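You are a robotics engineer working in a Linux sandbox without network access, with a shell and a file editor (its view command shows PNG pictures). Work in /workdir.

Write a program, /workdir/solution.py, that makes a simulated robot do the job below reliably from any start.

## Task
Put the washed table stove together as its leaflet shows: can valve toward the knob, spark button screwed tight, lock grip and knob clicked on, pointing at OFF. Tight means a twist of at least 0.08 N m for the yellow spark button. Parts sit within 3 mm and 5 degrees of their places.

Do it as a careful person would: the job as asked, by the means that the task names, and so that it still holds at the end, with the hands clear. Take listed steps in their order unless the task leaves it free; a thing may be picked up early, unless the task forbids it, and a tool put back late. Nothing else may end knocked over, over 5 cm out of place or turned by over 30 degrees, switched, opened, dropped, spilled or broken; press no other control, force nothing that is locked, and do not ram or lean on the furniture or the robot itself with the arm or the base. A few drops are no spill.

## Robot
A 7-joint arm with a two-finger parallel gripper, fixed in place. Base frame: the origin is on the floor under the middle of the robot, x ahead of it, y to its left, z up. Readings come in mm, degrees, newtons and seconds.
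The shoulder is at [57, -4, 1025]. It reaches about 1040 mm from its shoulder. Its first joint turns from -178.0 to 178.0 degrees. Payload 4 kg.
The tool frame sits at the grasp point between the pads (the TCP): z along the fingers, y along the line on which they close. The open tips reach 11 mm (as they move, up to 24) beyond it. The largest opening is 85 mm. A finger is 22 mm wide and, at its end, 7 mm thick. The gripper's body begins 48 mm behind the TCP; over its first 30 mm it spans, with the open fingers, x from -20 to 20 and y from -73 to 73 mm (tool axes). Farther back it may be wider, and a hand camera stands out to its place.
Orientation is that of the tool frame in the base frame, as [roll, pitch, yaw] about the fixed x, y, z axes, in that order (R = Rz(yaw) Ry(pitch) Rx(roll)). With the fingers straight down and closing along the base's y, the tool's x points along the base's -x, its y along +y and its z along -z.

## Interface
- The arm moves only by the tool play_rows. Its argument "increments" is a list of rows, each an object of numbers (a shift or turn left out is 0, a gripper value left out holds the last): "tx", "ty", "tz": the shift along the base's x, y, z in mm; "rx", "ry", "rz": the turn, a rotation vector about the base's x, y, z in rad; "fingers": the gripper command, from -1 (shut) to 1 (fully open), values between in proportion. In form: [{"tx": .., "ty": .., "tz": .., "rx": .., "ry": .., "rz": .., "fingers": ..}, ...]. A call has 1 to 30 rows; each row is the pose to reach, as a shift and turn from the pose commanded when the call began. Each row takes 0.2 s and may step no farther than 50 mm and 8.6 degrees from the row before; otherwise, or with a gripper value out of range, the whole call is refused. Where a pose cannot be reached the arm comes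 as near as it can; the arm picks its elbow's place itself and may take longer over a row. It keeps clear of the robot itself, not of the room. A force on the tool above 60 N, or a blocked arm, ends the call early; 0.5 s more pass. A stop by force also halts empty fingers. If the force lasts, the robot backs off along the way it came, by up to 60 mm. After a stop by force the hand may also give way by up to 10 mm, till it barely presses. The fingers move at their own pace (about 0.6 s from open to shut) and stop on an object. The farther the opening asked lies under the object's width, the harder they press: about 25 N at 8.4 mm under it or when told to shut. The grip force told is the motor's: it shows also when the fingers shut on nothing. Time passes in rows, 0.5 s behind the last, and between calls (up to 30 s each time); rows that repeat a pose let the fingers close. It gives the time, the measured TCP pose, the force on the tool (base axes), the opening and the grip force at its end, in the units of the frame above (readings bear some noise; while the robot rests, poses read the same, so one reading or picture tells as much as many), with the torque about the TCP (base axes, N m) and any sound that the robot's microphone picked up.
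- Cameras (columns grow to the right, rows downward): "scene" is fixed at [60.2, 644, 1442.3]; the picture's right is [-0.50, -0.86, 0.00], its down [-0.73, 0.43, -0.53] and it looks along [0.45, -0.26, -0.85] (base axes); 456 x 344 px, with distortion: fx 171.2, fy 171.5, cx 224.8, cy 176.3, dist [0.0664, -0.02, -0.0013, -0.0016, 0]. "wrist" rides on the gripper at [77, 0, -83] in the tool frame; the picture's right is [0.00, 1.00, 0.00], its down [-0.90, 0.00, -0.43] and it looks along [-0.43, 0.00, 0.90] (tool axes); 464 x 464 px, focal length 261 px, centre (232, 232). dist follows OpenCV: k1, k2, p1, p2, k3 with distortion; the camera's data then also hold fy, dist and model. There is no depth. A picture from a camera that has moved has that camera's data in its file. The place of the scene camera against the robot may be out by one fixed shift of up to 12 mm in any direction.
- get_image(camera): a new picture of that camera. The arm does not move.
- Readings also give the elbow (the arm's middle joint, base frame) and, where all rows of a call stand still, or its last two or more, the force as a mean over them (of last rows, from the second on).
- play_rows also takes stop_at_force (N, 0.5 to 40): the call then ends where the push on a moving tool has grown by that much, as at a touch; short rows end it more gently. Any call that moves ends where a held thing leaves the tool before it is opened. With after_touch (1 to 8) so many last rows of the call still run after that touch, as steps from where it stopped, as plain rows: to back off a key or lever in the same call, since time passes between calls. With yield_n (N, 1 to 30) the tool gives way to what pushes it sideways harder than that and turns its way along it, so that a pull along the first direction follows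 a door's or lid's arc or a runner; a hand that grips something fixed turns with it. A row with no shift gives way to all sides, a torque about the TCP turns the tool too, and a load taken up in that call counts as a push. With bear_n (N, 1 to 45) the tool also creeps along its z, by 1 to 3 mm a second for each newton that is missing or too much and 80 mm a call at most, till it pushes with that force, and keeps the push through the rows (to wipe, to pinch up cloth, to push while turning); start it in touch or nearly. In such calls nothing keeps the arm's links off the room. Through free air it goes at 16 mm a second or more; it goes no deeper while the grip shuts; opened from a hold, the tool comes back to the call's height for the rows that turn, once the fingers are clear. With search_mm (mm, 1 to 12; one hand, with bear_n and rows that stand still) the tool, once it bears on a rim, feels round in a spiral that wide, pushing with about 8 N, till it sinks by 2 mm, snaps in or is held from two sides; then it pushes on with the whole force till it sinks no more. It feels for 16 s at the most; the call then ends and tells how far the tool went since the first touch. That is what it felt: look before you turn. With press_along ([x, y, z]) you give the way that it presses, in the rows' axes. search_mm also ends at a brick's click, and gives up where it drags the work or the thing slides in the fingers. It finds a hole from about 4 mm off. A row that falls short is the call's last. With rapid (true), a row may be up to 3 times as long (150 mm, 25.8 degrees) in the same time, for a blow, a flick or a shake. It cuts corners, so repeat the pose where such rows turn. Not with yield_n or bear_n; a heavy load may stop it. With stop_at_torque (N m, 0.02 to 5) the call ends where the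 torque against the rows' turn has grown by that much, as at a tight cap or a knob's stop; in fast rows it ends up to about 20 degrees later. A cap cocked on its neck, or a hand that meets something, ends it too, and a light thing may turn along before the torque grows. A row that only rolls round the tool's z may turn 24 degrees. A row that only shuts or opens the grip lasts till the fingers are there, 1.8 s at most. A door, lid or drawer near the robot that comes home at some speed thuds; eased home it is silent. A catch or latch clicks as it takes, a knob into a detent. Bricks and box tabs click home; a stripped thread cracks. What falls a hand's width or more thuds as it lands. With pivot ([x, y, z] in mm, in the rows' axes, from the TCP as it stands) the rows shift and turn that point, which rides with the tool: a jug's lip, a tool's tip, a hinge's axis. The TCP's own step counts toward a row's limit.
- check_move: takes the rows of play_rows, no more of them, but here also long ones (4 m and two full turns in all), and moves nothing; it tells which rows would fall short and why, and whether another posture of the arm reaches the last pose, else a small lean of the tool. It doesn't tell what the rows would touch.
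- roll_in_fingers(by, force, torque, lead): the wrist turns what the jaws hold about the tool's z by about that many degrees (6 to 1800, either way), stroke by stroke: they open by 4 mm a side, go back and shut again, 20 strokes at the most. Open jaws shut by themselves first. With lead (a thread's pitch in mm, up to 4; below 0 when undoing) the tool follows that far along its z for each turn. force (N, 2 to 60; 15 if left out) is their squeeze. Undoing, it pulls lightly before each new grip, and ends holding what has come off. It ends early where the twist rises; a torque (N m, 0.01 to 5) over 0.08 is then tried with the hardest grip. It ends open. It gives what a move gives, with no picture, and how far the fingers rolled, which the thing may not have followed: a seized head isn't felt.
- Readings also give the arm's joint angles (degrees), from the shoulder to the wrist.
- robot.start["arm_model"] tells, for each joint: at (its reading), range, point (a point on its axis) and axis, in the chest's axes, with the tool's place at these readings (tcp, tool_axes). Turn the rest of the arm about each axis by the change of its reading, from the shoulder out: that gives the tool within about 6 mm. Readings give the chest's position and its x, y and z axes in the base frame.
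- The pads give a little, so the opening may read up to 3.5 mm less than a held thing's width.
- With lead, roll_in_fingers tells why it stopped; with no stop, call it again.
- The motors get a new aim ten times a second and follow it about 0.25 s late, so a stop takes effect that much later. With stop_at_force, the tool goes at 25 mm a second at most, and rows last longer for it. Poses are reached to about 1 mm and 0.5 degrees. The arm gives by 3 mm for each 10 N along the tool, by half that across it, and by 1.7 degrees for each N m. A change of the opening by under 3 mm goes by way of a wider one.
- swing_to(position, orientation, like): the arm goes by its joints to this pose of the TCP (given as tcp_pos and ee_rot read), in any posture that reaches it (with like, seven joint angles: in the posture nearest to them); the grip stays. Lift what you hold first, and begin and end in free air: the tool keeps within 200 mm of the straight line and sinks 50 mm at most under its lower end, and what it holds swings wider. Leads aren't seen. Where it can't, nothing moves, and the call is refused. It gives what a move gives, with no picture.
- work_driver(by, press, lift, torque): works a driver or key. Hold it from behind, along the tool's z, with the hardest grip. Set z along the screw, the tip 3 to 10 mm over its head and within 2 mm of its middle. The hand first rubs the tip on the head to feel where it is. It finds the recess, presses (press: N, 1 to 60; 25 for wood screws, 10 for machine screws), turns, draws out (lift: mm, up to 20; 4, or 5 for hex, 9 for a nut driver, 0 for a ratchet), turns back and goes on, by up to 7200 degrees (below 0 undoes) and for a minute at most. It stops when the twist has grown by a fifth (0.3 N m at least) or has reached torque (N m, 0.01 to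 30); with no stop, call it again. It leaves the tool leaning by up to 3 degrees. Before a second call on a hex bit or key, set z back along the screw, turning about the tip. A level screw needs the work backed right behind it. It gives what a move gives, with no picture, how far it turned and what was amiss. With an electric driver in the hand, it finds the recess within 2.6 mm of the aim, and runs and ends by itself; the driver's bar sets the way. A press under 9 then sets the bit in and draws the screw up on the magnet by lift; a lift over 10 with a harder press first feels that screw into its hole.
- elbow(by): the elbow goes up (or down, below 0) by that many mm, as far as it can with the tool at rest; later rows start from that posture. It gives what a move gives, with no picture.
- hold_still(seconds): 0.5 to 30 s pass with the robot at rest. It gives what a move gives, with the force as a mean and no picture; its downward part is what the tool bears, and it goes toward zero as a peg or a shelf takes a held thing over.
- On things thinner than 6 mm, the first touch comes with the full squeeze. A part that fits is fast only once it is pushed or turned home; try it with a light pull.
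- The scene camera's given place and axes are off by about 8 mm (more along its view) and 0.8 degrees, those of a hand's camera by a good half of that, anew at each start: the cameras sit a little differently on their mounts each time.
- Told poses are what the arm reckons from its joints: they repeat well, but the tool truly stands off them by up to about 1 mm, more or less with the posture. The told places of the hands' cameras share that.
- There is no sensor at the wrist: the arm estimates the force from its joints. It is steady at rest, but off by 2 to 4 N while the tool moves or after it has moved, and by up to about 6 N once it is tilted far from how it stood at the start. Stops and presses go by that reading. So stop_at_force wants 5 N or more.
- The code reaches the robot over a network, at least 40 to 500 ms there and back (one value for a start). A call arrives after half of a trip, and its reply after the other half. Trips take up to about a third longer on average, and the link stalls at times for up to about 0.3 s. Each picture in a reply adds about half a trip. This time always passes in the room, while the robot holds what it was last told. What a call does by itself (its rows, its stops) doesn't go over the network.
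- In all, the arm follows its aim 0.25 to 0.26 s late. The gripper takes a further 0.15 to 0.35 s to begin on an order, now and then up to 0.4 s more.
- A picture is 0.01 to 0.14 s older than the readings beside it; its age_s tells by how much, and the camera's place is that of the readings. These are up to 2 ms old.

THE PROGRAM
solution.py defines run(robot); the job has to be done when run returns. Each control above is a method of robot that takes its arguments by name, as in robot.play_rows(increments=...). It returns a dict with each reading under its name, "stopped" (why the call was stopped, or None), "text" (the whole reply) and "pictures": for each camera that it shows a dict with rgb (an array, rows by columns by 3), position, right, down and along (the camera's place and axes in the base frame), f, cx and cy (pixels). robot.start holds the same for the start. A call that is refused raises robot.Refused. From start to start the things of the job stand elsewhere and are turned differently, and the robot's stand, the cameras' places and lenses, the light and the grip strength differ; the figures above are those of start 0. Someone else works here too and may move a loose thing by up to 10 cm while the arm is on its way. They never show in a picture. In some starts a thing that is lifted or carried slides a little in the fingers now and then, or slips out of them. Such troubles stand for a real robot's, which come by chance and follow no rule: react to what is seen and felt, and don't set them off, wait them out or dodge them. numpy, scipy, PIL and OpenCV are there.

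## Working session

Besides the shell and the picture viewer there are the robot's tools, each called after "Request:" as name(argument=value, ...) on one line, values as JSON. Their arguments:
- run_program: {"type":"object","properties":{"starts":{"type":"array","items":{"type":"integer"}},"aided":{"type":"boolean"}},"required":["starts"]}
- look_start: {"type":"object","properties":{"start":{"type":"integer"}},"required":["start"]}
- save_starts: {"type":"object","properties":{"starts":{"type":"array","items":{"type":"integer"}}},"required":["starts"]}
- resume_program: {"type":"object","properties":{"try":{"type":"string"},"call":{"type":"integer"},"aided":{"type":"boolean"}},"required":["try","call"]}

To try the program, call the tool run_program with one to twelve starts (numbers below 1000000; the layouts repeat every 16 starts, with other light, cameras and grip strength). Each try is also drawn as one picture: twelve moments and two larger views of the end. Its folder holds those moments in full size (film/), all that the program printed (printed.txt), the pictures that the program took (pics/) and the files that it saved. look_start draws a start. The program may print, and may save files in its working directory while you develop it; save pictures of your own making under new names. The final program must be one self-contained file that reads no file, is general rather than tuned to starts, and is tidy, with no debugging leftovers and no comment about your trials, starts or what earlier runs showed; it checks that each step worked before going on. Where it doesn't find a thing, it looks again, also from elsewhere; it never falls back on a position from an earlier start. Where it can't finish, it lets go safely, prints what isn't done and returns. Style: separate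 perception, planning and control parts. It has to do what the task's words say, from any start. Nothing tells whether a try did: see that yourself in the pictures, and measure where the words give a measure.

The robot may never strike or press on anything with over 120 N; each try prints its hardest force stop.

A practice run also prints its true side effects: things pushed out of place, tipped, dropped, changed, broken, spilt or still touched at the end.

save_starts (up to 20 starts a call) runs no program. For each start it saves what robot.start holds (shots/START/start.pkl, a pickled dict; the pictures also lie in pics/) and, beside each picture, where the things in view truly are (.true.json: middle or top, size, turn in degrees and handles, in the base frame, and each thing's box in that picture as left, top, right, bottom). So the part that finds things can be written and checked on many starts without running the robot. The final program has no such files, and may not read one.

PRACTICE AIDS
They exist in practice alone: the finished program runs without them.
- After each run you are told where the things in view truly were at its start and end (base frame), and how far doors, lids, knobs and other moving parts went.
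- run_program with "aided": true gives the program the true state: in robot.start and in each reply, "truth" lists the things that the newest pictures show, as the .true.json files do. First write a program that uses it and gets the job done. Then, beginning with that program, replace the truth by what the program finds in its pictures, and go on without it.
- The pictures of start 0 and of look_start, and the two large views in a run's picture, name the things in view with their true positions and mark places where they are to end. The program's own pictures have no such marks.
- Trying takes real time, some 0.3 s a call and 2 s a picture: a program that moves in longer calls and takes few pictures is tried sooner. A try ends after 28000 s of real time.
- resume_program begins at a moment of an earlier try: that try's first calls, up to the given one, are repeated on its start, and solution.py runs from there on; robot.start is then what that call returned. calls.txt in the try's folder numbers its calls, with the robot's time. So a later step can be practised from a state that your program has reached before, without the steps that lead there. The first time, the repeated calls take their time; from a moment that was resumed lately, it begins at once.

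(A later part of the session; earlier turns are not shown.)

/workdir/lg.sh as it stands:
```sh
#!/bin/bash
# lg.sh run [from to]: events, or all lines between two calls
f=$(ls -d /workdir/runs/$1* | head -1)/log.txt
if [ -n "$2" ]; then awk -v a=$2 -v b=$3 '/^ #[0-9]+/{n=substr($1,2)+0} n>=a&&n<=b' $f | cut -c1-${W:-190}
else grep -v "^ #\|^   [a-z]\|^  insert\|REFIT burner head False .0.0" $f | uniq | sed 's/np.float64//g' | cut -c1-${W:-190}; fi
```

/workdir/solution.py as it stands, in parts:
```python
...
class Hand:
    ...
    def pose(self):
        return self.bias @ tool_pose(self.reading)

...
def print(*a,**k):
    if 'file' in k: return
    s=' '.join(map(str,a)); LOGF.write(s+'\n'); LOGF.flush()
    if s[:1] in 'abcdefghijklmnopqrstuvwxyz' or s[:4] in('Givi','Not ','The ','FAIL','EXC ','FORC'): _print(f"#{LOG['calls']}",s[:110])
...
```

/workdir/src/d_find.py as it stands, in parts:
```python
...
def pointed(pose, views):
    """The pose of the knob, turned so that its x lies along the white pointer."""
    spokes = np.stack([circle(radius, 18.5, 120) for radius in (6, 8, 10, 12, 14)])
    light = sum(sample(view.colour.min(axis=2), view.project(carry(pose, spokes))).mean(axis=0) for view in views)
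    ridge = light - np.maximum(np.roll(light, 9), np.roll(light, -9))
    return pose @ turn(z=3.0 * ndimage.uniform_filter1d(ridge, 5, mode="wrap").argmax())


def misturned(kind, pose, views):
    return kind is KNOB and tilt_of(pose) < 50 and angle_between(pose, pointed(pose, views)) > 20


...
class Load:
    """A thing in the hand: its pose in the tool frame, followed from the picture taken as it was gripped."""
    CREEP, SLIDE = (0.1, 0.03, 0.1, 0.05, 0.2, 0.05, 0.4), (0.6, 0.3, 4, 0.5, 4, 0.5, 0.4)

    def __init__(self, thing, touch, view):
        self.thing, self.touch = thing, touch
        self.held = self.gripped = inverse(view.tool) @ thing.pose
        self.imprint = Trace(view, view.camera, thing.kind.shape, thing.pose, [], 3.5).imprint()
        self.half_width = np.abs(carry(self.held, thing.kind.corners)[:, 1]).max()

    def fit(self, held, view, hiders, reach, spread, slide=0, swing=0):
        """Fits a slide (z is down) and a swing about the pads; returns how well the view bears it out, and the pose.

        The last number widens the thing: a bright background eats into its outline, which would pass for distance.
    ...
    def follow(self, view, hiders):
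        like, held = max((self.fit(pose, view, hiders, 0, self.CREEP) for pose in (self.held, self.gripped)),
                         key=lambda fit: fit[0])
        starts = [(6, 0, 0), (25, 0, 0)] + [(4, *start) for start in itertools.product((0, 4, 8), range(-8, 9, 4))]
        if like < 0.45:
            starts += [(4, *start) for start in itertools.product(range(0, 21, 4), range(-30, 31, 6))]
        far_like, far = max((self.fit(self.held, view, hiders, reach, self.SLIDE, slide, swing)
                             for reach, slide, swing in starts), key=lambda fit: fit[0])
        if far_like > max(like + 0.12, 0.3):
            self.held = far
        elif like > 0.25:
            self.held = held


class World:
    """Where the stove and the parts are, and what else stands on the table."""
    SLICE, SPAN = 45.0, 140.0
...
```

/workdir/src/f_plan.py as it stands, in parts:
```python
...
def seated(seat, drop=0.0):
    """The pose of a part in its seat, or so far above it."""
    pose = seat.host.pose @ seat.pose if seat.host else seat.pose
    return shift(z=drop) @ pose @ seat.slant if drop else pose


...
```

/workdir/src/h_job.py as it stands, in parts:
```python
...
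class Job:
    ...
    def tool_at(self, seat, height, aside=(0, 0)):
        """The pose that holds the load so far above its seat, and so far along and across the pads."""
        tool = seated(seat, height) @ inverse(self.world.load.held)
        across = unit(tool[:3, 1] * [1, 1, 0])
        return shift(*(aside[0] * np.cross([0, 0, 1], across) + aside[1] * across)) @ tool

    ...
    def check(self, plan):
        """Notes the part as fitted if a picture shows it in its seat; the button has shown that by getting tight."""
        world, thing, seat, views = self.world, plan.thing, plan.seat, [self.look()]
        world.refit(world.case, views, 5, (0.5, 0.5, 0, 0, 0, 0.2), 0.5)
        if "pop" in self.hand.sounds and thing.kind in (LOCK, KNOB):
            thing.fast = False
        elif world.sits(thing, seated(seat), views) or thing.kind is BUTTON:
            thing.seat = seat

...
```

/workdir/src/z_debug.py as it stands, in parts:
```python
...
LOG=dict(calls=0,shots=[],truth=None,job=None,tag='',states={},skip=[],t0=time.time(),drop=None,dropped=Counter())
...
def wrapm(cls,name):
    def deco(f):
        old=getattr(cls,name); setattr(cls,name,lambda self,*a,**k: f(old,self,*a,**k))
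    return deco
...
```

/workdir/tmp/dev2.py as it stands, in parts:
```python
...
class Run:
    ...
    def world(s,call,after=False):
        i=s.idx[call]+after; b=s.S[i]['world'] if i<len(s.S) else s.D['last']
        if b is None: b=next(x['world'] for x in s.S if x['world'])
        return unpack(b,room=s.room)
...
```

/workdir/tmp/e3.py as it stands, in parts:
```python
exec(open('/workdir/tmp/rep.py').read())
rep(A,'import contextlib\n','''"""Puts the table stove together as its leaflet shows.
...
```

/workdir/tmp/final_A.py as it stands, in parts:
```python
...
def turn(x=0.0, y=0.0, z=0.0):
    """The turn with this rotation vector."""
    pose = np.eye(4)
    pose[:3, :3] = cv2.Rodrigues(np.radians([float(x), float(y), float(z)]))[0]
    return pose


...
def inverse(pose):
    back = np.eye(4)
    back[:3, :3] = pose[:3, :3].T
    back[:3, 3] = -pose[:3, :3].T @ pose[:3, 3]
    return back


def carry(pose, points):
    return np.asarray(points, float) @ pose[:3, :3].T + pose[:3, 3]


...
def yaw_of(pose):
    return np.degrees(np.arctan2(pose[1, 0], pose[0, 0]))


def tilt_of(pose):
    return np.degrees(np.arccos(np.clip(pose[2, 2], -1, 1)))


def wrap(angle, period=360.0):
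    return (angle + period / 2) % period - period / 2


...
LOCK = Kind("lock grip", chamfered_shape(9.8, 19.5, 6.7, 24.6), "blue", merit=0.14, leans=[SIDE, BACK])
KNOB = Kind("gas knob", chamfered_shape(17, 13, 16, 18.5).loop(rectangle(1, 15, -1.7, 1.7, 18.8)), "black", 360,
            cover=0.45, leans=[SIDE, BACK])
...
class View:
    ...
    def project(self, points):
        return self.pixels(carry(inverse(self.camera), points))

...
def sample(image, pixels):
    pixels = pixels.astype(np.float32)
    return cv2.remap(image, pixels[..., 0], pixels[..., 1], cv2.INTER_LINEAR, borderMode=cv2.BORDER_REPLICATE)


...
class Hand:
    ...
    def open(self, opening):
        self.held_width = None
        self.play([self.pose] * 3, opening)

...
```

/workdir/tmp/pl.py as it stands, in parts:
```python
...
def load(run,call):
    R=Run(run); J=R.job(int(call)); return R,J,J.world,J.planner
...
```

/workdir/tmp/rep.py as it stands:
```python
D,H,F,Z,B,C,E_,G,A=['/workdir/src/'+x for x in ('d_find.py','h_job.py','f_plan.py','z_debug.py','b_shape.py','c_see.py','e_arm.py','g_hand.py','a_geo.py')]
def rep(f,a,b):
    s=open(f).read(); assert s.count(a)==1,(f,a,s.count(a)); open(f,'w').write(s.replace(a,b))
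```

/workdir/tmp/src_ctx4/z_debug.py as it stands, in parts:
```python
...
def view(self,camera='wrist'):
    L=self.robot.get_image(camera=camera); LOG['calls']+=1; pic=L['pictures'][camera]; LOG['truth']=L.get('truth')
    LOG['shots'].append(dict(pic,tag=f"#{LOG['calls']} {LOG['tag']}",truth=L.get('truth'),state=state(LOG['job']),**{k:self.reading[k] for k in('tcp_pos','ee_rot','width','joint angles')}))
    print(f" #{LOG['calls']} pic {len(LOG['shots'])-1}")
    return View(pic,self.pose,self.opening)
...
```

```bash
cd /workdir
python - <<'E'
exec(open('/workdir/tmp/rep.py').read())
rep(D,'''def misturned(kind, pose, views):''','''def pointer_turn(pose, view):
    """By how many degrees the knob's white bar lies turned from the x of this pose, as a near view shows it."""
    rough, (x, y) = pointed(pose, [view]), np.meshgrid(np.arange(4, 13), np.arange(-5, 5.1, 0.25))
    bar = sample(view.colour.min(axis=2), view.project(carry(rough, np.dstack([x, y, np.full(x.shape, 18.8)]))))
    bar = np.maximum(bar - (bar.max(axis=0) + bar.min(axis=0)) / 2, 1e-6)
    slope = np.polyfit(x[0], (bar * y).sum(axis=0) / bar.sum(axis=0), 1)[0]
    return wrap(yaw_of(inverse(pose) @ rough) + np.degrees(np.arctan(slope)))


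def misturned(kind, pose, views):''')
rep(D,'''    """A thing in the hand: its pose in the tool frame, followed from the picture taken as it was gripped."""
''','''    """A thing in the hand: its pose in the tool frame, followed from the picture taken as it was gripped.

    rolled is the angle by which the knob has since turned about its own axis, which its outline does not show.
    """
''')
rep(D,'''        self.thing, self.touch = thing, touch
''','''        self.thing, self.touch, self.rolled = thing, touch, 0.0
''')
rep(D,'''        elif like > 0.25:
            self.held = held
''','''        elif like > 0.25:
            self.held = held
        if self.thing.kind is KNOB and tilt_of(view.tool @ self.held) < 20:
            rolled = pointer_turn(view.tool @ self.held, view)
            self.rolled = rolled if 2.5 < abs(rolled) < 45 else 0.0
''')
rep(H,'''        tool = seated(seat, height) @ inverse(self.world.load.held)
''','''        tool = seated(seat, height) @ inverse(self.world.load.held @ turn(z=self.world.load.rolled))
''')
rep(H,'''        if "pop" in self.hand.sounds and thing.kind in (LOCK, KNOB):
''','''        popped = thing.kind in (LOCK, KNOB) and "pop" in self.hand.sounds
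        if popped or thing.kind is KNOB and abs(pointer_turn(seated(seat), views[0])) > 4:
''')
E
cat mk.py; cat src/z_debug.py
```

```text
# mk.py final | mk.py dev [drops=0.3] [resume=RUN:CALL] : builds solution.py
import sys,glob,pickle,base64,zlib
a=sys.argv[1:]; o=dict(x.split('=') for x in a[1:])
s=''.join(open(f).read() for f in sorted(glob.glob('/workdir/src/[a-x]_*.py')))
if a[0]!='final':
    d=open('/workdir/src/z_debug.py').read().replace('DROPS=0.0','DROPS='+o.get('drops','0.0'))
    d=d.replace('LIMIT=1300','LIMIT='+o.get('limit','1300'))
    if 'resume' in o:
        run,call=o['resume'].split(':'); D=pickle.load(open(glob.glob(f'/workdir/runs/{run}*')[0]+'/shots.pkl','rb'))
        c=max(k for k in D['states'] if k<=int(call)); print('resume at call',c)
        d=d.replace('RESUME=None','RESUME='+repr(base64.b64encode(zlib.compress(pickle.dumps((c,D['room'],D['states'][c]))))))
    s+='\n\n# development only\n'+open('/workdir/src/y_pack.txt').read()+d
compile(s,'solution.py','exec'); open('/workdir/solution.py','w').write(s); print(s.count('\n'),'lines')
np.set_printoptions(precision=1, suppress=True, linewidth=220)
RESUME=None
DROPS=0.0
LIMIT=1300
LOG=dict(calls=0,shots=[],truth=None,job=None,tag='',states={},skip=[],t0=time.time(),drop=None,dropped=Counter())
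_print=print
LOGF=open('log.txt','w')
def print(*a,**k):
    if 'file' in k: return
    s=' '.join(map(str,a)); LOGF.write(s+'\n'); LOGF.flush()
    if s[:1] in 'abcdefghijklmnopqrstuvwxyz' or s[:4] in('Givi','Not ','The ','FAIL','EXC ','FORC'): _print(f"#{LOG['calls']}",s[:110])
def r1(x): return np.round(np.array(x,float),1).tolist()
def r2(x): return np.round(np.array(x,float),2).tolist()
def wrapm(cls,name):
    def deco(f):
        old=getattr(cls,name); setattr(cls,name,lambda self,*a,**k: f(old,self,*a,**k))
    return deco
class Spy:
    def __init__(s,robot): s.r=robot; s.start=robot.start; s.Refused=robot.Refused
    def __getattr__(s,name):
        def f(**a):
            if LOG['calls']>LIMIT or time.time()-LOG['t0']>4200: raise RuntimeError('limit')
            try: d=getattr(s.r,name)(**a)
            except s.r.Refused as e: print(' REFUSED',name,str(e)[:300],LOG['job'].hand.reading['joint angles'],{k:r1(v) for k,v in a.items() if k!='increments'}); raise
            LOG['calls']+=1
            if name=='get_image': LOG['truth']=d.get('truth'); return d
            extra={k:v for k,v in d.items() if k not in('t','tcp_pos','ee_rot','wrist_force','moment','width','finger_force','joint angles','elbow',"joints allow a turn about the tool's z of",'stopped','text','pictures','truth','chest position','chest axes','mean force')}
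            print(f" #{LOG['calls']} {name[:5]}{len(a.get('increments',[])) or ''} t={d['t']:.0f} z={d['tcp_pos'][2]:.1f} F={np.array(d['wrist_force'])} w={d['width']}/{d['finger_force']} q3={d['joint angles'][2]:.0f} q7={d['joint angles'][6]:.0f}",(d['stopped'] or '')[:70],{k:str(v)[:200] for k,v in extra.items() if k[:7]!='stopped'} or '')
            return d
        return f
@wrapm(Hand,'view')
def _(old,self,camera='wrist'):
    v=old(self,camera); w=LOG['job'].world
    LOG['shots'].append(dict(call=LOG['calls'],camera=camera,tag=LOG['tag'],truth=LOG['truth'],tool=v.tool,told=v.told,opening=self.opening,world=w and pack(w,room=w.room)))
    print(f" #{LOG['calls']} pic"); return v
def truth_of(kind,mid):
    c=[t for t in LOG['truth'] or [] for k,K in KEY.items() if k in t['name'] and K is kind]
    return min(c,key=lambda t:np.linalg.norm(mid-t['centre'])) if c else None
def err(kind,pose):
    c=carry(pose,kind.corners); mid=carry(pose,kind.middle); t=truth_of(kind,mid)
    return f"err {r1(mid-t['centre'])} tilt {tilt_of(pose):.1f}/{t['tilt']}" if t else f"tilt {tilt_of(pose):.1f}"
GOT=[]; _settle=settle
def settle(*a,**k):
    r=_settle(*a,**k); GOT.append(r); del GOT[:-400]; return r
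@wrapm(World,'refit')
def _(old,self,thing,views,*a,**k):
    p=thing.pose; r=old(self,thing,views,*a,**k)
    print('   refit' if r>=SHOWN else '   REFIT',thing.kind.name,round(float(r),2),r2(GOT[-1][1]),r1(twist_of(inverse(p)@GOT[-1][0])),err(thing.kind,thing.pose)); return r
@wrapm(World,'follow_case')
def _(old,self,views):
    p=self.case.pose; r=old(self,views); print('   follow' if r else '   FOLLOW','stove case',r,r2(GOT[-2][1]),r2(GOT[-1][1]),r1(twist_of(inverse(p)@self.case.pose)),err(CASE,self.case.pose)); return r
@wrapm(World,'sits')
def _(old,self,thing,seat,views):
    r=old(self,thing,seat,views)
    print('   sits' if r else '   SITS',thing.kind.name,r,*[f"{r2(l)} {r1(thing.kind.astray(p,seat))}" for p,l in GOT[-2:]],err(thing.kind,seat)); return r
@wrapm(World,'seen_through')
def _(old,self,thing,pose,views):
    r=old(self,thing,pose,views)
    if r: print('   SEEN THROUGH',thing.kind.name,err(thing.kind,pose))
    return r
EX=[]
@wrapm(World,'examine')
def _(old,self,*a):
    r=old(self,*a); EX.append(r); return r
@wrapm(World,'recover')
def _(old,self,thing,views,point,seats):
    EX.clear(); GOT.clear(); t=time.process_time(); r=old(self,thing,views,point,seats)
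    print('   RECOVER',thing.kind.name,round(float(r),2),f'{time.process_time()-t:.0f}s','seats',len(seats),[(round(float(l),2),int(tilt_of(p))) for l,p in sorted(EX,key=lambda e:-e[0])[:6]],'at',r1(carry(inverse(self.case.pose),thing.middle)),err(thing.kind,thing.pose)); return r
@wrapm(World,'recover_case')
def _(old,self,views):
    p=self.case.pose; r=old(self,views); print('   RECOVER case',r,r1(twist_of(inverse(p)@self.case.pose)),err(CASE,self.case.pose)); return r
FIT=[]
@wrapm(Load,'fit')
def _(old,self,*a):
    r=old(self,*a); FIT.append(r); return r
@wrapm(Load,'follow')
def _(old,self,view,hiders):
    FIT.clear(); h=self.held; old(self,view,hiders); k=self.thing.kind; plan=LOG['job'].plan; pose=view.tool@self.held
    far=any(self.held is f[1] for f in FIT[2:])
    print('   SLID' if far else '   held',f'n={len(self.imprint.points)} {max(f[0] for f in FIT[:2]):.2f}/{max(f[0] for f in FIT[2:]):.2f}',r1(carry(self.held,k.middle)-carry(h,k.middle)),f'{angle_between(h,self.held):.1f}deg','over seat',r1(carry(pose,k.middle)-carry(seated(plan.seat),k.middle)),err(k,pose))
@wrapm(Planner,'next_move')
def _(old,self,kind):
    t=time.process_time(); p=old(self,kind); t=time.process_time()-t
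    if p:
        a,b=p.thing.pose@p.grip.tool,seated(p.seat,p.drop)@p.grip.tool
        print(f"PLAN #{LOG['calls']} {p.thing.kind.name} {t:.0f}s cost {p.cost:.1f} grip {p.grip.cost:.1f} w{p.grip.width}/{p.grip.wide} lean {180-tilt_of(a):.0f}>{180-tilt_of(b):.0f} tilt {tilt_of(p.thing.pose):.0f}>{tilt_of(seated(p.seat)):.0f} drop {p.drop}",'' if p.seat.host else 'TO TABLE',r1(carry(inverse(self.world.case.pose),p.thing.middle)))
        LOG['drop']=None
        if RNG.random()<DROPS*0.3**LOG['dropped'][kind]: LOG['drop']=RNG.choice(['start','mid','end'])
    else: print(f"PLAN #{LOG['calls']} {kind.name} {t:.0f}s NONE")
    return p
@wrapm(Hand,'follow')
def _(old,self,poses,opening=None):
    if LOG['drop'] and self.held_width and LOG['job'].world.load and (LOG['drop']=='start' or LOG.get('travel')):
        n=len(poses) if LOG['drop']!='mid' else max(1,int(len(poses)*RNG.random())); old(self,poses[:n],opening)
        p=self.pose; self.play(between(p,p@turn(y=RNG.uniform(-14,14)))); print('FORCED DROP',LOG['tag'],LOG['drop']); LOG['drop']=None; LOG['dropped'][LOG['job'].plan.thing.kind]+=1
        self.open(min(85,self.opening+8)); self.play([self.pose]*3,0)
        if self.opening>1.5: self.open(85)
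        raise Trouble('it slipped out of the fingers')
    return old(self,poses,opening)
@wrapm(Job,'travel')
def _(old,self,*a):
    LOG['travel']=True
    try: return old(self,*a)
    finally: LOG['travel']=False
@wrapm(Job,'due')
def _(old,self): return [k for k in old(self) if k not in LOG['skip']]
@wrapm(Job,'attempt')
def _(old,self,kind):
    LOG['tag']=kind.name; LOG['states'][LOG['calls']]=pack(self,robot=self.hand.robot,room=self.world.room,reading=self.hand.reading); return old(self,kind)
for name in ('review','seek','let_go','find_stove_again','centre','shove'):
    @wrapm(Job,name)
    def _(old,self,*a,name=name): print(f"  {name.upper()} #{LOG['calls']}"); return old(self,*a)
@wrapm(Job,'insert')
def _(old,self,plan,hops):
    c=LOG['calls']; r=old(self,plan,hops); print('  insert' if r and LOG['calls']-c<4 else '  INSERT',plan.thing.kind.name,r,LOG['calls']-c,'calls'); return r
def run(robot):
    global RNG
    RNG=np.random.default_rng(int(abs(sum(robot.start['tcp_pos']))*10)+int(np.asarray(robot.start['pictures']['wrist']['rgb']).sum()) if robot.start.get('pictures') else 1)
    spy=Spy(robot)
    try:
        if RESUME:
            LOG['calls'],room,b=pickle.loads(zlib.decompress(base64.b64decode(RESUME)))
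            job=LOG['job']=unpack(b,robot=spy,room=room.astype(float),reading=robot.start)
        else:
            job=LOG['job']=Job(spy); job.survey(); w=job.world
            print('MOUNT',twist_of(w.mount),'case',twist_of(w.case.pose),'bias',r2(job.hand.bias[:3,3]),'lost',[t.kind.name for t in w.things if t.lost])
        while job.due():
            try: job.assemble()
            except Failure as e:
                print('FAILED',e); LOG['skip'].append(job.due()[0])
                if job.plan: job.let_go(); job.plan=None
                if len(LOG['skip'])>1 or LOG['skip'][0] in(PAN,HEAD): break
    except Exception:
        print(traceback.format_exc().replace('\n','\n  ')); print('EXC ',LOG['tag'],traceback.format_exc().strip().split('\n')[-1][:200])
    print('end: cpu',round(time.process_time()),'wall',round(time.time()-LOG['t0']),'rss',resource.getrusage(resource.RUSAGE_SELF).ru_maxrss//1024)
    w=LOG['job'].world
    pickle.dump(dict(shots=LOG['shots'],states=LOG['states'],last=w and pack(w,room=w.room),room=w and w.room is not None and np.clip(w.room,-100,100).astype(np.int8)),open('shots.pkl','wb'))
```

```bash
cd /workdir; sed -i "s/f'{angle_between(h,self.held):.1f}deg','over seat'/f'{angle_between(h,self.held):.1f}deg roll {self.rolled:.1f}','over seat'/" src/z_debug.py; python mk.py dev resume=026_start97:463; cat >> solution.py <<'E'
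@wrapm(Load,'follow')
def _(old,self,*a):
    old(self,*a)
    if LOG['calls']<488: self.rolled=0.0
E
python /tmp/smoke.py 2>&1 | tail -3; sed -n '460,466p' runs/026_start97/calls.txt | cut -c1-150
```

```text
resume at call 463
2406 lines
FAILED the gas knob could not be fitted
end: cpu 7 wall 4 rss 100

460 955.0 s get_image
461 957.4 s play_rows
462 959.3 s swing_to
463 959.7 s get_image
464 968.3 s play_rows
465 968.6 s get_image
466 970.6 s play_rows
```

Request:
resume_program(try="026_start97", call=463, aided=true)

```text
start 97: the program ran to its end; ended at 1270 s after 157 calls; force stops 0; side effects: none; picture: runs/027_start97/film.png
truly, at the start (base frame, mm): red stove case middle [320.0, 587.0, 777.0], turned -44.0 degrees; steel drip pan middle [102.0, 811.0, 749.0], turned -44.0 degrees; grey burner head middle [-46.0, 756.0, 757.0], turned -1.0 degrees; brass burner cap middle [98.0, 509.0, 748.0], turned 43.0 degrees; black wind ring middle [2.0, 607.0, 753.0], turned -48.0 degrees; pot support middle [-136.0, 647.0, 764.0], turned -33.0 degrees; pot support middle [370.0, 286.0, 764.0], turned 84.0 degrees; pot support middle [319.0, 352.0, 764.0], turned -83.0 degrees; pot support middle [197.0, 416.0, 764.0], turned 116.0 degrees; grey can cradle middle [566.0, 463.0, 754.0], turned 137.0 degrees; orange gas can middle [483.0, 317.0, 805.0], turned -44.0 degrees; black can cover middle [673.0, 304.0, 762.0], turned -40.0 degrees; green battery middle [488.0, 167.0, 765.0], turned -118.0 degrees; gas knob middle [325.0, 229.0, 749.0], turned 122.0 degrees; blue lock grip middle [414.0, 141.0, 752.0], turned 173.0 degrees; yellow spark button middle [428.0, 260.0, 753.0], turned 178.0 degrees
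truly, at the end (base frame, mm): red stove case middle [320.0, 587.0, 777.0], turned -44.0 degrees; steel drip pan middle [290.0, 632.0, 807.0], turned -134.0 degrees; grey burner head middle [291.0, 633.0, 815.0], turned 46.0 degrees; brass burner cap middle [292.0, 633.0, 834.0], turned -155.0 degrees; black wind ring middle [289.0, 633.0, 815.0], turned 117.0 degrees; pot support middle [291.0, 565.0, 826.0], turned -89.0 degrees; pot support middle [222.0, 631.0, 826.0], turned -179.0 degrees; pot support middle [288.0, 700.0, 826.0], turned 91.0 degrees; pot support middle [356.0, 634.0, 826.0], turned 1.0 degrees; black can cover middle [409.0, 547.0, 816.0], turned -44.0 degrees; gas knob middle [357.0, 452.0, 808.0], turned -44.0 degrees; blue lock grip middle [257.0, 518.0, 811.0], turned 173.0 degrees; yellow spark button middle [313.0, 491.0, 812.0], turned 179.0 degrees; stove leaflet middle [485.0, 797.0, 873.0], turned -52.0 degrees
#465 gas knob: it is not where it was
#518 gas knob: it slipped out of the fingers
#620 end: cpu 52 wall 485 rss 291
```

```bash
cd /workdir; W=200 ./lg.sh 027_start97 463 625 | grep -v "swing\|refit stove\|pic$" | cut -c1-200
```

```text
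 #464 play_13 t=968 z=880.6 F=[ 0.5 -0.1 -1.5] w=52.4/0.0 q3=-1 q7=23  
   REFIT gas knob 0.0 [0.04, 0.04] [1.6, 1.5, 0.0, 0.0, 0.0, -0.0] err [-240.1, 66.9, -0.4] tilt 0.0/0
gas knob: it is not where it was
  LET_GO #465
 #466 play_3 t=970 z=880.6 F=[ 0.6 -0.1 -1.4] w=52.4/0.0 q3=-1 q7=23  
 #467 play_4 t=971 z=895.7 F=[ 0.1 -2.  -0.8] w=52.4/0.2 q3=-1 q7=23  
 #468 play_2 t=972 z=895.2 F=[ 0.3 -2.1 -0.6] w=52.4/0.1 q3=-1 q7=23  
  REVIEW #468
 #469 play_12 t=976 z=938.1 F=[ 0.4 -1.7  0.6] w=85.3/0.0 q3=12 q7=-43  
 #471 play_8 t=979 z=953.0 F=[-2.1  0.   1.1] w=85.3/0.0 q3=12 q7=-0  
 #473 play_9 t=982 z=937.2 F=[-2.3  0.6  0.6] w=85.3/0.0 q3=18 q7=55  
   follow stove case True [0.71, 1.0] [0.71, 1.0] [0.1, 0.0, 0.0, 0.0, 0.0, 0.0] err [-0.7, 1.4, 2.2] tilt 0.0/0
   RECOVER gas knob 0.11 3s seats 1 [(0.11, 90), (0.1, 90), (0.1, 90), (0.1, 90), (0.09, 90), (0.08, 90)] at [214.2, -233.1, 9.2] err [-240.1, 66.9, -0.4] tilt 0.0/0
  SEEK #474
  REVIEW #474
 #475 play_15 t=989 z=937.4 F=[-0.5 -1.7  1.2] w=85.3/0.2 q3=27 q7=-34  
 #478 play_8 t=994 z=953.9 F=[-0.7 -0.6  1.8] w=85.3/0.2 q3=-2 q7=1  
 #480 play_8 t=997 z=937.2 F=[-2.3  1.6  2.9] w=85.3/0.0 q3=-2 q7=45  
   follow stove case True [0.73, 1.0] [0.73, 1.0] [0.0, -0.1, 0.0, 0.0, 0.0, -0.0] err [-0.7, 1.4, 2.2] tilt 0.0/0
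   RECOVER gas knob 0.18 2s seats 1 [(0.18, 25), (0.12, 27), (0.07, 30), (0.05, 143), (0.05, 27), (0.04, 116)] at [214.3, -232.9, 9.2] err [-240.1, 66.9, -0.4] tilt 0.0/0
  REVIEW #481
 #482 play_15 t=1003 z=937.5 F=[-0.1 -0.4  0.8] w=85.3/0.2 q3=14 q7=-44  
 #484 play_8 t=1006 z=953.4 F=[-1.4 -0.6  1.7] w=85.3/0.0 q3=15 q7=-1  
 #486 play_8 t=1009 z=987.2 F=[-3.6  0.6  1.6] w=85.3/0.0 q3=22 q7=50  
   follow stove case True [0.72, 1.0] [0.72, 1.0] [0.2, -0.1, 0.0, 0.0, 0.0, -0.0] err [-0.7, 1.1, 2.2] tilt 0.0/0
   RECOVER gas knob 0.38 1s seats 1 [(0.38, 76), (0.38, 76), (0.38, 76), (0.37, 76), (0.22, 165), (0.04, 90)] at [214.1, -232.8, 9.2] err [-240.1, 66.9, -0.4] tilt 0.0/0
  REVIEW #488
 #489 play_16 t=1017 z=937.0 F=[ 0.4 -2.5  1.7] w=85.3/0.1 q3=-20 q7=-56  
 #491 play_8 t=1020 z=953.8 F=[-1.7  0.2  1.7] w=85.3/0.0 q3=-21 q7=0  
 #494 play_8 t=1025 z=937.4 F=[-1.6  0.1  0.6] w=85.3/0.0 q3=-20 q7=40  
   follow stove case True [0.76, 1.0] [0.76, 1.0] [-0.1, 0.1, 0.0, 0.0, 0.0, 0.0] err [-0.6, 1.3, 2.2] tilt 0.0/0
   RECOVER gas knob 0.14 2s seats 1 [(0.14, 110), (0.14, 102), (0.13, 102), (0.13, 77), (0.13, 77), (0.13, 102)] at [214.2, -232.9, 9.2] err [-240.1, 66.9, -0.4] tilt 0.0/0
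  REVIEW #495
 #496 play_12 t=1031 z=937.1 F=[-0.6 -1.7  1.3] w=85.3/0.0 q3=7 q7=-25  
 #498 play_7 t=1033 z=951.6 F=[-1.9 -0.4  1.1] w=85.3/0.1 q3=-6 q7=-5  
 #500 play_7 t=1036 z=936.8 F=[-4.   1.7  0.7] w=85.3/0.0 q3=-19 q7=20  
   follow stove case True [0.68, 0.86] [0.71, 0.84] [-0.2, 0.4, 0.0, 0.0, 0.0, 0.0] err [-0.5, 1.7, 2.2] tilt 0.0/0
   RECOVER gas knob 0.0 2s seats 1 [(-0.02, 14), (-0.02, 14), (-0.02, 14), (-0.13, 24), (-0.13, 24), (-0.25, 101)] at [214.3, -233.3, 9.2] err [-240.1, 66.9, -0.4] tilt 0.0/0
   sits can cover True [0.7, 1.0] [0.6, 0.6] [0.69, 1.0] [0.6, 0.9] err [-0.9, 0.5, -0.2] tilt 0.0/0
  REVIEW #501
 #502 play_11 t=1042 z=948.4 F=[ 0.1 -0.1 -0.5] w=85.3/0.0 q3=11 q7=-34  
 #504 play_7 t=1045 z=952.4 F=[-1.2  0.4  0.5] w=85.3/0.1 q3=3 q7=2  
 #506 play_9 t=1048 z=948.3 F=[-2.4 -0.3  2.4] w=85.3/0.0 q3=-0 q7=38  
   RECOVER gas knob 0.77 1s seats 1 [(0.77, 0), (0.77, 0), (0.73, 0), (0.71, 0), (0.7, 0), (0.68, 180)] at [432.7, -114.7, 9.2] err [-0.3, 1.6, -0.4] tilt 0.0/0
   refit gas knob 0.72 [0.72, 1.0] [0.0, -0.0, 0.0, 0.0, 0.0, -0.0] err [-0.3, 1.6, -0.4] tilt 0.0/0
PLAN #507 gas knob 4s cost 2.5 grip 0.2 w34/52 lean 20>20 tilt 0>0 drop 0  [432.7, -114.7, 9.2]
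 #508 play_22 t=1058 z=879.7 F=[-0.1 -0.9  1.2] w=52.4/0.1 q3=-12 q7=82  
   refit gas knob 0.63 [0.63, 1.0] [-0.9, 0.3, 0.0, 0.0, 0.0, -0.0] err [0.3, 0.9, -0.4] tilt 0.0/0
 #510 play_5 t=1060 z=792.9 F=[-0.1 -0.1  1.4] w=52.4/0.1 q3=-9 q7=74  
   refit gas knob 0.59 [0.59, 1.0] [-0.2, -0.1, 0.0, 0.0, 0.0, -0.1] err [0.5, 1.0, -0.4] tilt 0.0/0
 #512 play_2 t=1062 z=787.6 F=[ 0.3 -1.8  0.6] w=52.4/0.0 q3=-8 q7=74  
 #513 play_6 t=1064 z=766.9 F=[-0.1 -0.9  2.4] w=52.4/0.0 q3=-7 q7=72  
 #514 play_3 t=1066 z=765.9 F=[ 0.1 -1.4  2. ] w=33.3/36.1 q3=-7 q7=71  
   refit gas knob 0.53 [0.53, 1.0] [-0.3, 0.4, 0.0, -0.0, -0.0, 0.1] err [1.6, 0.5, -1.4] tilt 0.0/0
 #516 play_4 t=1068 z=781.8 F=[ 0.   0.7 -0.2] w=33.3/35.3 q3=-8 q7=73  
 #517 play_2 t=1070 z=790.6 F=[ 0.5 -0.1  0.6] w=33.3/36.2 q3=-8 q7=73  
 #518 play_18 t=1073 z=882.4 F=[-2.4  0.3  2. ] w=0.0/23.2 q3=-31 q7=103 stopped in row 15: the held thing left the tool; the commanded pose is 
gas knob: it slipped out of the fingers
  LET_GO #518
 #519 play_3 t=1075 z=882.7 F=[-0.7 -0.6  0.6] w=38.8/0.1 q3=-31 q7=103  
 #520 play_4 t=1077 z=898.2 F=[-2.2 -0.8 -0.1] w=38.8/0.1 q3=-32 q7=105  
 #521 play_2 t=1078 z=897.7 F=[-2.5 -0.7  0.5] w=38.8/0.2 q3=-32 q7=105  
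  REVIEW #521
 #524 play_24 t=1087 z=937.4 F=[ 1.2 -0.1  3. ] w=85.3/0.1 q3=47 q7=-8  
 #528 play_6 t=1094 z=953.5 F=[-1.   0.4  1.1] w=85.3/0.0 q3=-13 q7=-7  
 #530 play_6 t=1096 z=937.6 F=[-1.   2.6  0.6] w=85.3/0.0 q3=-24 q7=22  
   follow stove case True [0.65, 1.0] [0.65, 1.0] [0.2, 0.0, 0.0, 0.0, 0.0, 0.0] err [-0.4, 1.6, 2.2] tilt 0.0/0
   RECOVER gas knob 0.67 2s seats 1 [(0.67, 84), (0.67, 90), (0.66, 90), (0.65, 90), (0.65, 106), (0.64, 106)] at [103.9, -172.4, 16.1] err [-0.5, 1.2, -1.6] tilt 84.1/85
   refit gas knob 0.71 [0.71, 1.0] [-0.0, 0.0, -0.0, 0.1, 0.0, -0.0] err [-0.5, 1.2, -1.6] tilt 84.1/85
   sits can cover True [0.66, 1.0] [0.7, 0.5] [0.67, 1.0] [0.7, 0.6] err [-0.7, 0.4, -0.2] tilt 0.0/0
PLAN #532 gas knob 10s cost 6.8 grip 0.8 w34/52 lean 6>0 tilt 84>90 drop 0 TO TABLE [103.9, -172.4, 16.1]
 #533 play_6 t=1113 z=878.5 F=[-0.1 -1.2  1.5] w=52.4/0.0 q3=6 q7=7  
   refit gas knob 0.67 [0.67, 1.0] [0.0, 0.2, 0.1, 1.2, -0.0, -0.1] err [-0.5, 1.2, -1.6] tilt 84.1/85
 #535 play_4 t=1115 z=806.0 F=[-0.7  0.3  1.8] w=52.0/0.2 q3=6 q7=9  
   refit gas knob 0.66 [0.66, 1.0] [-0.0, 0.1, -0.1, 0.2, 0.0, -0.0] err [-0.7, 1.2, -1.6] tilt 84.1/85
 #537 play_2 t=1117 z=800.5 F=[-1.2 -0.7  1.5] w=52.4/0.0 q3=7 q7=8  
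 #538 play_9 t=1120 z=768.6 F=[-1.8  1.5  0.9] w=52.0/0.0 q3=5 q7=10  
 #539 play_3 t=1122 z=768.6 F=[-1.9  1.5  0.6] w=33.7/35.9 q3=5 q7=10  
   refit gas knob 0.46 [0.46, 1.0] [-0.0, 0.1, -0.2, -0.0, 0.0, 0.0] err [0.2, 1.1, -1.6] tilt 84.1/85
 #541 play_4 t=1124 z=783.6 F=[-1.4  0.8 -0.4] w=33.7/35.9 q3=5 q7=9  
 #542 play_2 t=1125 z=795.4 F=[-2.2 -0.4  0.5] w=33.7/35.6 q3=6 q7=9  
 #543 play_14 t=1129 z=793.5 F=[-2.5  1.1 -1. ] w=33.7/36.1 q3=-13 q7=79  
   held n=78 0.72/0.71 [-0.0, 0.0, -0.0] 0.0deg roll 0.0 over seat [-0.3, 0.8, 24.2] err [-0.2, 1.1, -1.5] tilt 90.2/91
 #545 play_2 t=1131 z=781.9 F=[-0.5  0.2  0.7] w=33.7/35.8 q3=-13 q7=79  
   held n=78 0.74/0.74 [0.0, -0.0, 0.0] 0.0deg roll 0.0 over seat [-0.7, 0.1, 12.7] err [0.5, 1.4, -1.0] tilt 90.0/91
 #547 play_2 t=1132 z=773.4 F=[0.  0.1 1.1] w=33.7/35.7 q3=-13 q7=79  
 #548 play_4 t=1134 z=768.9 F=[-1.4  0.7  3.3] w=33.7/35.8 q3=-13 q7=79  
   held n=78 0.74/0.74 [-0.0, 0.0, -0.0] 0.0deg roll 0.0 over seat [0.5, 0.2, -0.6] err [0.7, 1.5, -1.3] tilt 90.1/91
  insert gas knob True 2 calls
 #550 play_3 t=1137 z=768.0 F=[-0.4  0.8  1.3] w=39.4/0.1 q3=-13 q7=79  
 #551 play_4 t=1138 z=782.7 F=[-1.   0.2  0.1] w=39.4/0.1 q3=-13 q7=79  
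 #552 play_6 t=1140 z=889.0 F=[-0.6  0.5 -1.5] w=39.4/0.0 q3=-15 q7=82  
 #553 play_3 t=1142 z=888.9 F=[-0.5  0.2 -0.1] w=85.3/0.1 q3=-15 q7=82  
  REVIEW #553
 #554 play_20 t=1147 z=937.9 F=[-0.9 -2.   1.2] w=85.3/0.2 q3=20 q7=-27  
 #557 play_7 t=1152 z=954.4 F=[-1.1 -1.7  0.4] w=85.3/0.1 q3=-11 q7=-6  
 #559 play_7 t=1154 z=986.4 F=[-3.   1.7  1. ] w=85.3/0.0 q3=-20 q7=24  
   follow stove case True [0.75, 1.0] [0.75, 1.0] [-0.2, -0.1, 0.0, 0.0, 0.0, -0.0] err [-0.5, 1.6, 2.2] tilt 0.0/0
   RECOVER gas knob 0.69 1s seats 1 [(0.69, 85), (0.69, 85), (0.63, 105), (0.62, 105), (0.62, 105), (0.58, 105)] at [362.3, -125.4, 16.6] err [0.2, 1.3, -1.1] tilt 85.4/85
   refit gas knob 0.69 [0.69, 1.0] [0.0, -0.0, 0.0, -0.1, 0.0, 0.0] err [0.2, 1.4, -1.1] tilt 85.4/85
PLAN #560 gas knob 12s cost 3.0 grip 0.4 w34/52 lean 60>25 tilt 85>0 drop 0 TO TABLE [362.3, -125.4, 16.6]
 #561 play_26 t=1175 z=881.3 F=[ 0.8 -1.4  2.7] w=52.4/0.1 q3=34 q7=-125  
   refit gas knob 0.62 [0.62, 1.0] [0.0, 0.4, 0.1, -0.3, 0.0, 0.0] err [-0.2, 1.2, -1.1] tilt 85.4/85
 #565 play_5 t=1180 z=804.8 F=[ 1.8 -1.2  2.1] w=52.4/0.1 q3=3 q7=-146  
   refit gas knob 0.54 [0.54, 1.0] [0.0, 0.0, 0.1, 0.1, 0.0, -0.0] err [-0.3, 1.3, -1.1] tilt 85.4/85
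 #567 play_2 t=1182 z=798.5 F=[ 0.2 -1.5  1.4] w=52.4/0.1 q3=3 q7=-146  
 #568 play_10 t=1185 z=761.8 F=[ 0.1 -1.2  2. ] w=52.4/0.0 q3=2 q7=-149  
 #569 play_3 t=1187 z=762.0 F=[ 0.2 -1.7  2.2] w=33.7/35.7 q3=2 q7=-149  
   REFIT gas knob 0.24 [0.24, 1.0] [-0.0, 0.1, -0.5, -0.1, -0.0, 0.0] err [-0.3, 2.3, -1.1] tilt 85.4/85
 #571 play_4 t=1189 z=776.9 F=[ 0.9  0.8 -0.4] w=33.7/35.5 q3=2 q7=-148  
 #572 play_2 t=1190 z=793.4 F=[-1.1 -2.3  1.3] w=33.7/35.8 q3=3 q7=-147  
 #573 play_28 t=1196 z=792.3 F=[-0.8 -0.8  0.9] w=33.7/35.6 q3=-41 q7=0  
   held n=52 0.66/0.66 [-0.0, -0.0, -0.0] 0.0deg roll 0.0 over seat [0.3, 0.8, 24.5] err [-0.9, 1.0, 0.0] tilt 0.5/1
 #577 play_2 t=1202 z=778.5 F=[1.  1.  0.2] w=33.7/35.7 q3=-1 q7=20  
   held n=52 0.66/0.66 [-0.0, 0.0, -0.0] 0.0deg roll 0.0 over seat [-0.7, 0.0, 11.6] err [-1.8, 1.3, 0.2] tilt 0.2/0
 #579 play_2 t=1204 z=771.7 F=[-0.2  1.6  0.5] w=33.7/35.5 q3=-1 q7=20  
 #580 play_5 t=1206 z=768.8 F=[-2.   0.5  6.9] w=33.7/35.9 q3=-0 q7=19  
   held n=52 0.56/0.55 [-0.0, 0.0, -0.0] 0.0deg roll 0.0 over seat [-0.2, 1.0, 1.3] err [-1.4, 1.2, -0.1] tilt 0.2/1
  insert gas knob True 2 calls
 #582 play_3 t=1208 z=768.9 F=[-0.4  1.4  1.1] w=38.8/0.0 q3=-0 q7=19  
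 #583 play_4 t=1210 z=780.1 F=[-1.1 -0.5 -0.5] w=38.8/0.1 q3=-0 q7=19  
 #584 play_6 t=1212 z=892.0 F=[0.2 0.1 0.7] w=38.8/0.0 q3=-1 q7=22  
 #585 play_3 t=1214 z=891.6 F=[-1.5  0.3  0.9] w=85.3/0.0 q3=-1 q7=22  
  REVIEW #585
 #586 play_10 t=1217 z=937.4 F=[-0.3  0.2 -0.1] w=85.3/0.0 q3=12 q7=-30  
 #588 play_7 t=1220 z=953.3 F=[-0.8  0.5  0.3] w=85.3/0.2 q3=1 q7=1  
 #590 play_7 t=1222 z=987.3 F=[-2.3  0.2  0.5] w=85.3/0.0 q3=-6 q7=30  
   follow stove case True [0.7, 1.0] [0.69, 1.0] [0.1, 0.1, 0.0, 0.0, 0.0, -0.0] err [-0.4, 1.6, 2.2] tilt 0.0/0
   RECOVER gas knob 0.77 1s seats 1 [(0.77, 0), (0.77, 0), (0.76, 0), (0.76, 0), (0.76, 0), (0.76, 0)] at [360.1, -123.7, 9.2] err [-0.1, 1.1, -0.4] tilt 0.0/0
   refit gas knob 0.78 [0.78, 1.0] [0.0, 0.0, 0.0, 0.0, 0.0, 0.2] err [-0.1, 1.1, -0.4] tilt 0.0/0
PLAN #591 gas knob 0s cost 0.0 grip 0.0 w34/52 lean 0>0 tilt 0>0 drop 0  [360.1, -123.8, 9.2]
 #592 play_11 t=1228 z=877.4 F=[-0.8  0.6  1. ] w=52.0/0.0 q3=6 q7=-16  
   refit gas knob 0.78 [0.78, 1.0] [0.3, 0.1, 0.0, 0.0, 0.0, -0.4] err [-0.4, 0.9, -0.4] tilt 0.0/0
 #594 play_5 t=1230 z=790.2 F=[-0.3  0.6  0.8] w=52.0/0.1 q3=6 q7=-14  
   refit gas knob 0.7 [0.7, 1.0] [0.3, 0.1, 0.0, 0.0, 0.0, 0.5] err [-0.8, 0.9, -0.4] tilt 0.0/0
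 #596 play_2 t=1232 z=784.8 F=[-1.8 -1.6  0.3] w=52.0/0.1 q3=7 q7=-14  
 #597 play_5 t=1234 z=766.3 F=[-1.6  0.4  3.4] w=52.0/0.0 q3=6 q7=-13  
 #598 play_3 t=1236 z=766.3 F=[-1.3  0.7  3.2] w=33.7/36.0 q3=6 q7=-13  
   REFIT gas knob 0.44 [0.44, 1.0] [0.2, 0.4, 0.0, -0.0, -0.0, 0.1] err [-0.8, 0.9, -1.4] tilt 0.0/0
 #600 play_4 t=1238 z=781.1 F=[-2.5  0.  -1. ] w=33.7/35.6 q3=6 q7=-13  
 #601 play_2 t=1239 z=791.6 F=[-0.4 -0.2 -0.5] w=33.7/35.6 q3=6 q7=-14  
 #602 play_14 t=1243 z=879.9 F=[-0.8  0.4  0.6] w=33.7/36.0 q3=-7 q7=2  
   held n=66 0.78/0.78 [-0.0, 0.0, -0.0] 0.0deg roll 0.0 over seat [0.1, -0.8, 55.0] err [-0.4, 0.7, -0.9] tilt 0.3/0
 #604 play_3 t=1245 z=849.5 F=[ 0.2 -0.5  0.8] w=33.7/35.5 q3=-7 q7=1  
   held n=66 0.73/0.72 [-0.0, 0.0, 0.0] 0.0deg roll 0.0 over seat [0.4, 0.3, 24.8] err [-1.1, 0.8, -1.2] tilt 0.3/0
 #606 play_2 t=1247 z=840.0 F=[ 0.1 -0.1  0.9] w=33.7/35.9 q3=-7 q7=1  
 #607 play_15 t=1250 z=824.7 F=[-0.5  0.6  2.1] w=33.7/36.0 q3=-7 q7=0 stopped in row 14: the force on the tool changed by as much as was ask {'heard': 'snap'}
   held n=66 0.76/0.76 [0.0, -0.0, -0.0] 0.0deg roll 0.0 over seat [-0.8, -0.7, -0.3] err [-1.3, 0.8, -1.2] tilt 0.2/0
  insert gas knob True 2 calls
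 #609 play_3 t=1253 z=825.2 F=[-1.   1.2  0.7] w=38.8/0.1 q3=-7 q7=1  
 #610 play_4 t=1255 z=840.1 F=[-1.3  0.  -0.7] w=38.8/0.0 q3=-7 q7=1  
 #611 play_3 t=1256 z=889.2 F=[-1.4 -0.7 -0.5] w=38.8/0.0 q3=-7 q7=1  
 #612 play_3 t=1259 z=888.9 F=[-1.5 -0.2 -0.4] w=85.3/0.0 q3=-7 q7=1  
   sits gas knob True [0.63, 1.0] [0.4, 0.0] [0.62, 1.0] [0.5, 0.5] err [-0.6, 1.4, -0.9] tilt 0.0/0
  REVIEW #613
 #614 play_7 t=1262 z=937.5 F=[-0.2 -1.4  1.8] w=85.3/0.0 q3=4 q7=-22  
 #616 play_7 t=1264 z=951.7 F=[-2.5  1.5  2.5] w=85.3/0.1 q3=-10 q7=-7  
 #618 play_7 t=1267 z=936.9 F=[-2.6  1.8  1.6] w=85.3/0.0 q3=-23 q7=14  
   follow stove case True [0.71, 1.0] [0.73, 1.0] [-0.0, -0.1, 0.0, 0.0, 0.0, 0.1] err [-0.5, 1.4, 2.2] tilt 0.0/0
   sits wind ring True [0.69, 1.0] [1.0, 0.1] [0.76, 1.0] [1.4, 1.0] err [0.1, 0.7, -1.1] tilt 0.1/0
   sits burner cap True [0.69, 1.0] [1.1, 0.1] [0.78, 1.0] [1.9, 1.5] err [-2.4, 1.5, -0.7] tilt 0.1/0
   sits gas knob True [0.63, 1.0] [0.5, 0.1] [0.66, 1.0] [1.0, 0.5] err [-0.4, 1.4, -0.9] tilt 0.0/0
   sits pot support True [0.48, 1.0] [0.7, 0.7] [0.57, 1.0] [2.3, 1.3] err [0.1, 1.2, -1.1] tilt 0.1/0
   sits lock grip True [0.73, 1.0] [0.4, 0.0] [0.72, 1.0] [1.2, 1.8] err [-0.4, 1.7, -0.9] tilt 0.0/0
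   sits pot support True [0.51, 1.0] [0.7, 0.2] [0.67, 1.0] [1.6, 1.1] err [0.1, 1.2, -1.1] tilt 0.1/0
   sits pot support True [0.58, 1.0] [0.8, 0.3] [0.73, 1.0] [1.3, 2.3] err [-0.3, 0.7, -1.0] tilt 0.1/0
   sits can cover True [0.69, 1.0] [0.8, 0.2] [0.69, 1.0] [0.8, 0.2] err [-0.8, 0.3, -0.2] tilt 0.0/0
   sits pot support True [0.57, 1.0] [0.5, 0.1] [0.68, 1.0] [1.5, 0.6] err [-0.4, 1.7, -1.2] tilt 0.1/0
end: cpu 52 wall 485 rss 291
```

```bash
cd /workdir; python mk.py dev resume=027_start97:591; cat >> solution.py <<'E'
LOG['n']=0
@wrapm(Load,'__init__')
def _(old,self,thing,touch,view):
    if thing.kind is KNOB and LOG['job'].plan.seat.host:
        LOG['n']+=1; print('inject',LOG['n'])
        if LOG['n']==2: thing.pose=thing.pose@turn(z=-10)
    old(self,thing,touch,view)
@wrapm(Load,'follow')
def _(old,self,*a):
    old(self,*a)
    if LOG['n']==1: self.rolled=9.0
_pt=pointer_turn
def pointer_turn(*a):
    r=_pt(*a); print('   pointer',round(float(r),1)); return r
E
```

```text
resume at call 591
2406 lines
```

Request:
resume_program(try="027_start97", call=591, aided=true)

```text
start 97: the program ran to its end; ended at 1397 s after 98 calls; force stops 0; side effects: none; picture: runs/028_start97/film.png
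truly, at the start (base frame, mm): red stove case middle [320.0, 587.0, 777.0], turned -44.0 degrees; steel drip pan middle [102.0, 811.0, 749.0], turned -44.0 degrees; grey burner head middle [-46.0, 756.0, 757.0], turned -1.0 degrees; brass burner cap middle [98.0, 509.0, 748.0], turned 43.0 degrees; black wind ring middle [2.0, 607.0, 753.0], turned -48.0 degrees; pot support middle [-136.0, 647.0, 764.0], turned -33.0 degrees; pot support middle [370.0, 286.0, 764.0], turned 84.0 degrees; pot support middle [319.0, 352.0, 764.0], turned -83.0 degrees; pot support middle [197.0, 416.0, 764.0], turned 116.0 degrees; grey can cradle middle [566.0, 463.0, 754.0], turned 137.0 degrees; orange gas can middle [483.0, 317.0, 805.0], turned -44.0 degrees; black can cover middle [673.0, 304.0, 762.0], turned -40.0 degrees; green battery middle [488.0, 167.0, 765.0], turned -118.0 degrees; gas knob middle [325.0, 229.0, 749.0], turned 122.0 degrees; blue lock grip middle [414.0, 141.0, 752.0], turned 173.0 degrees; yellow spark button middle [428.0, 260.0, 753.0], turned 178.0 degrees
truly, at the end (base frame, mm): red stove case middle [320.0, 587.0, 777.0], turned -44.0 degrees; steel drip pan middle [290.0, 632.0, 807.0], turned -134.0 degrees; grey burner head middle [291.0, 633.0, 815.0], turned 46.0 degrees; brass burner cap middle [292.0, 633.0, 834.0], turned -155.0 degrees; black wind ring middle [289.0, 633.0, 815.0], turned 117.0 degrees; pot support middle [291.0, 565.0, 826.0], turned -89.0 degrees; pot support middle [222.0, 631.0, 826.0], turned -179.0 degrees; pot support middle [288.0, 700.0, 826.0], turned 91.0 degrees; pot support middle [356.0, 634.0, 826.0], turned 1.0 degrees; black can cover middle [409.0, 547.0, 816.0], turned -44.0 degrees; gas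 knob middle [357.0, 452.0, 808.0], turned -43.0 degrees; blue lock grip middle [257.0, 518.0, 811.0], turned 173.0 degrees; yellow spark button middle [313.0, 491.0, 812.0], turned 179.0 degrees; stove leaflet middle [485.0, 797.0, 873.0], turned -52.0 degrees
#593 gas knob: it is not where it was
#641 inject 1
#669 inject 2
#689 end: cpu 22 wall 505 rss 290
```

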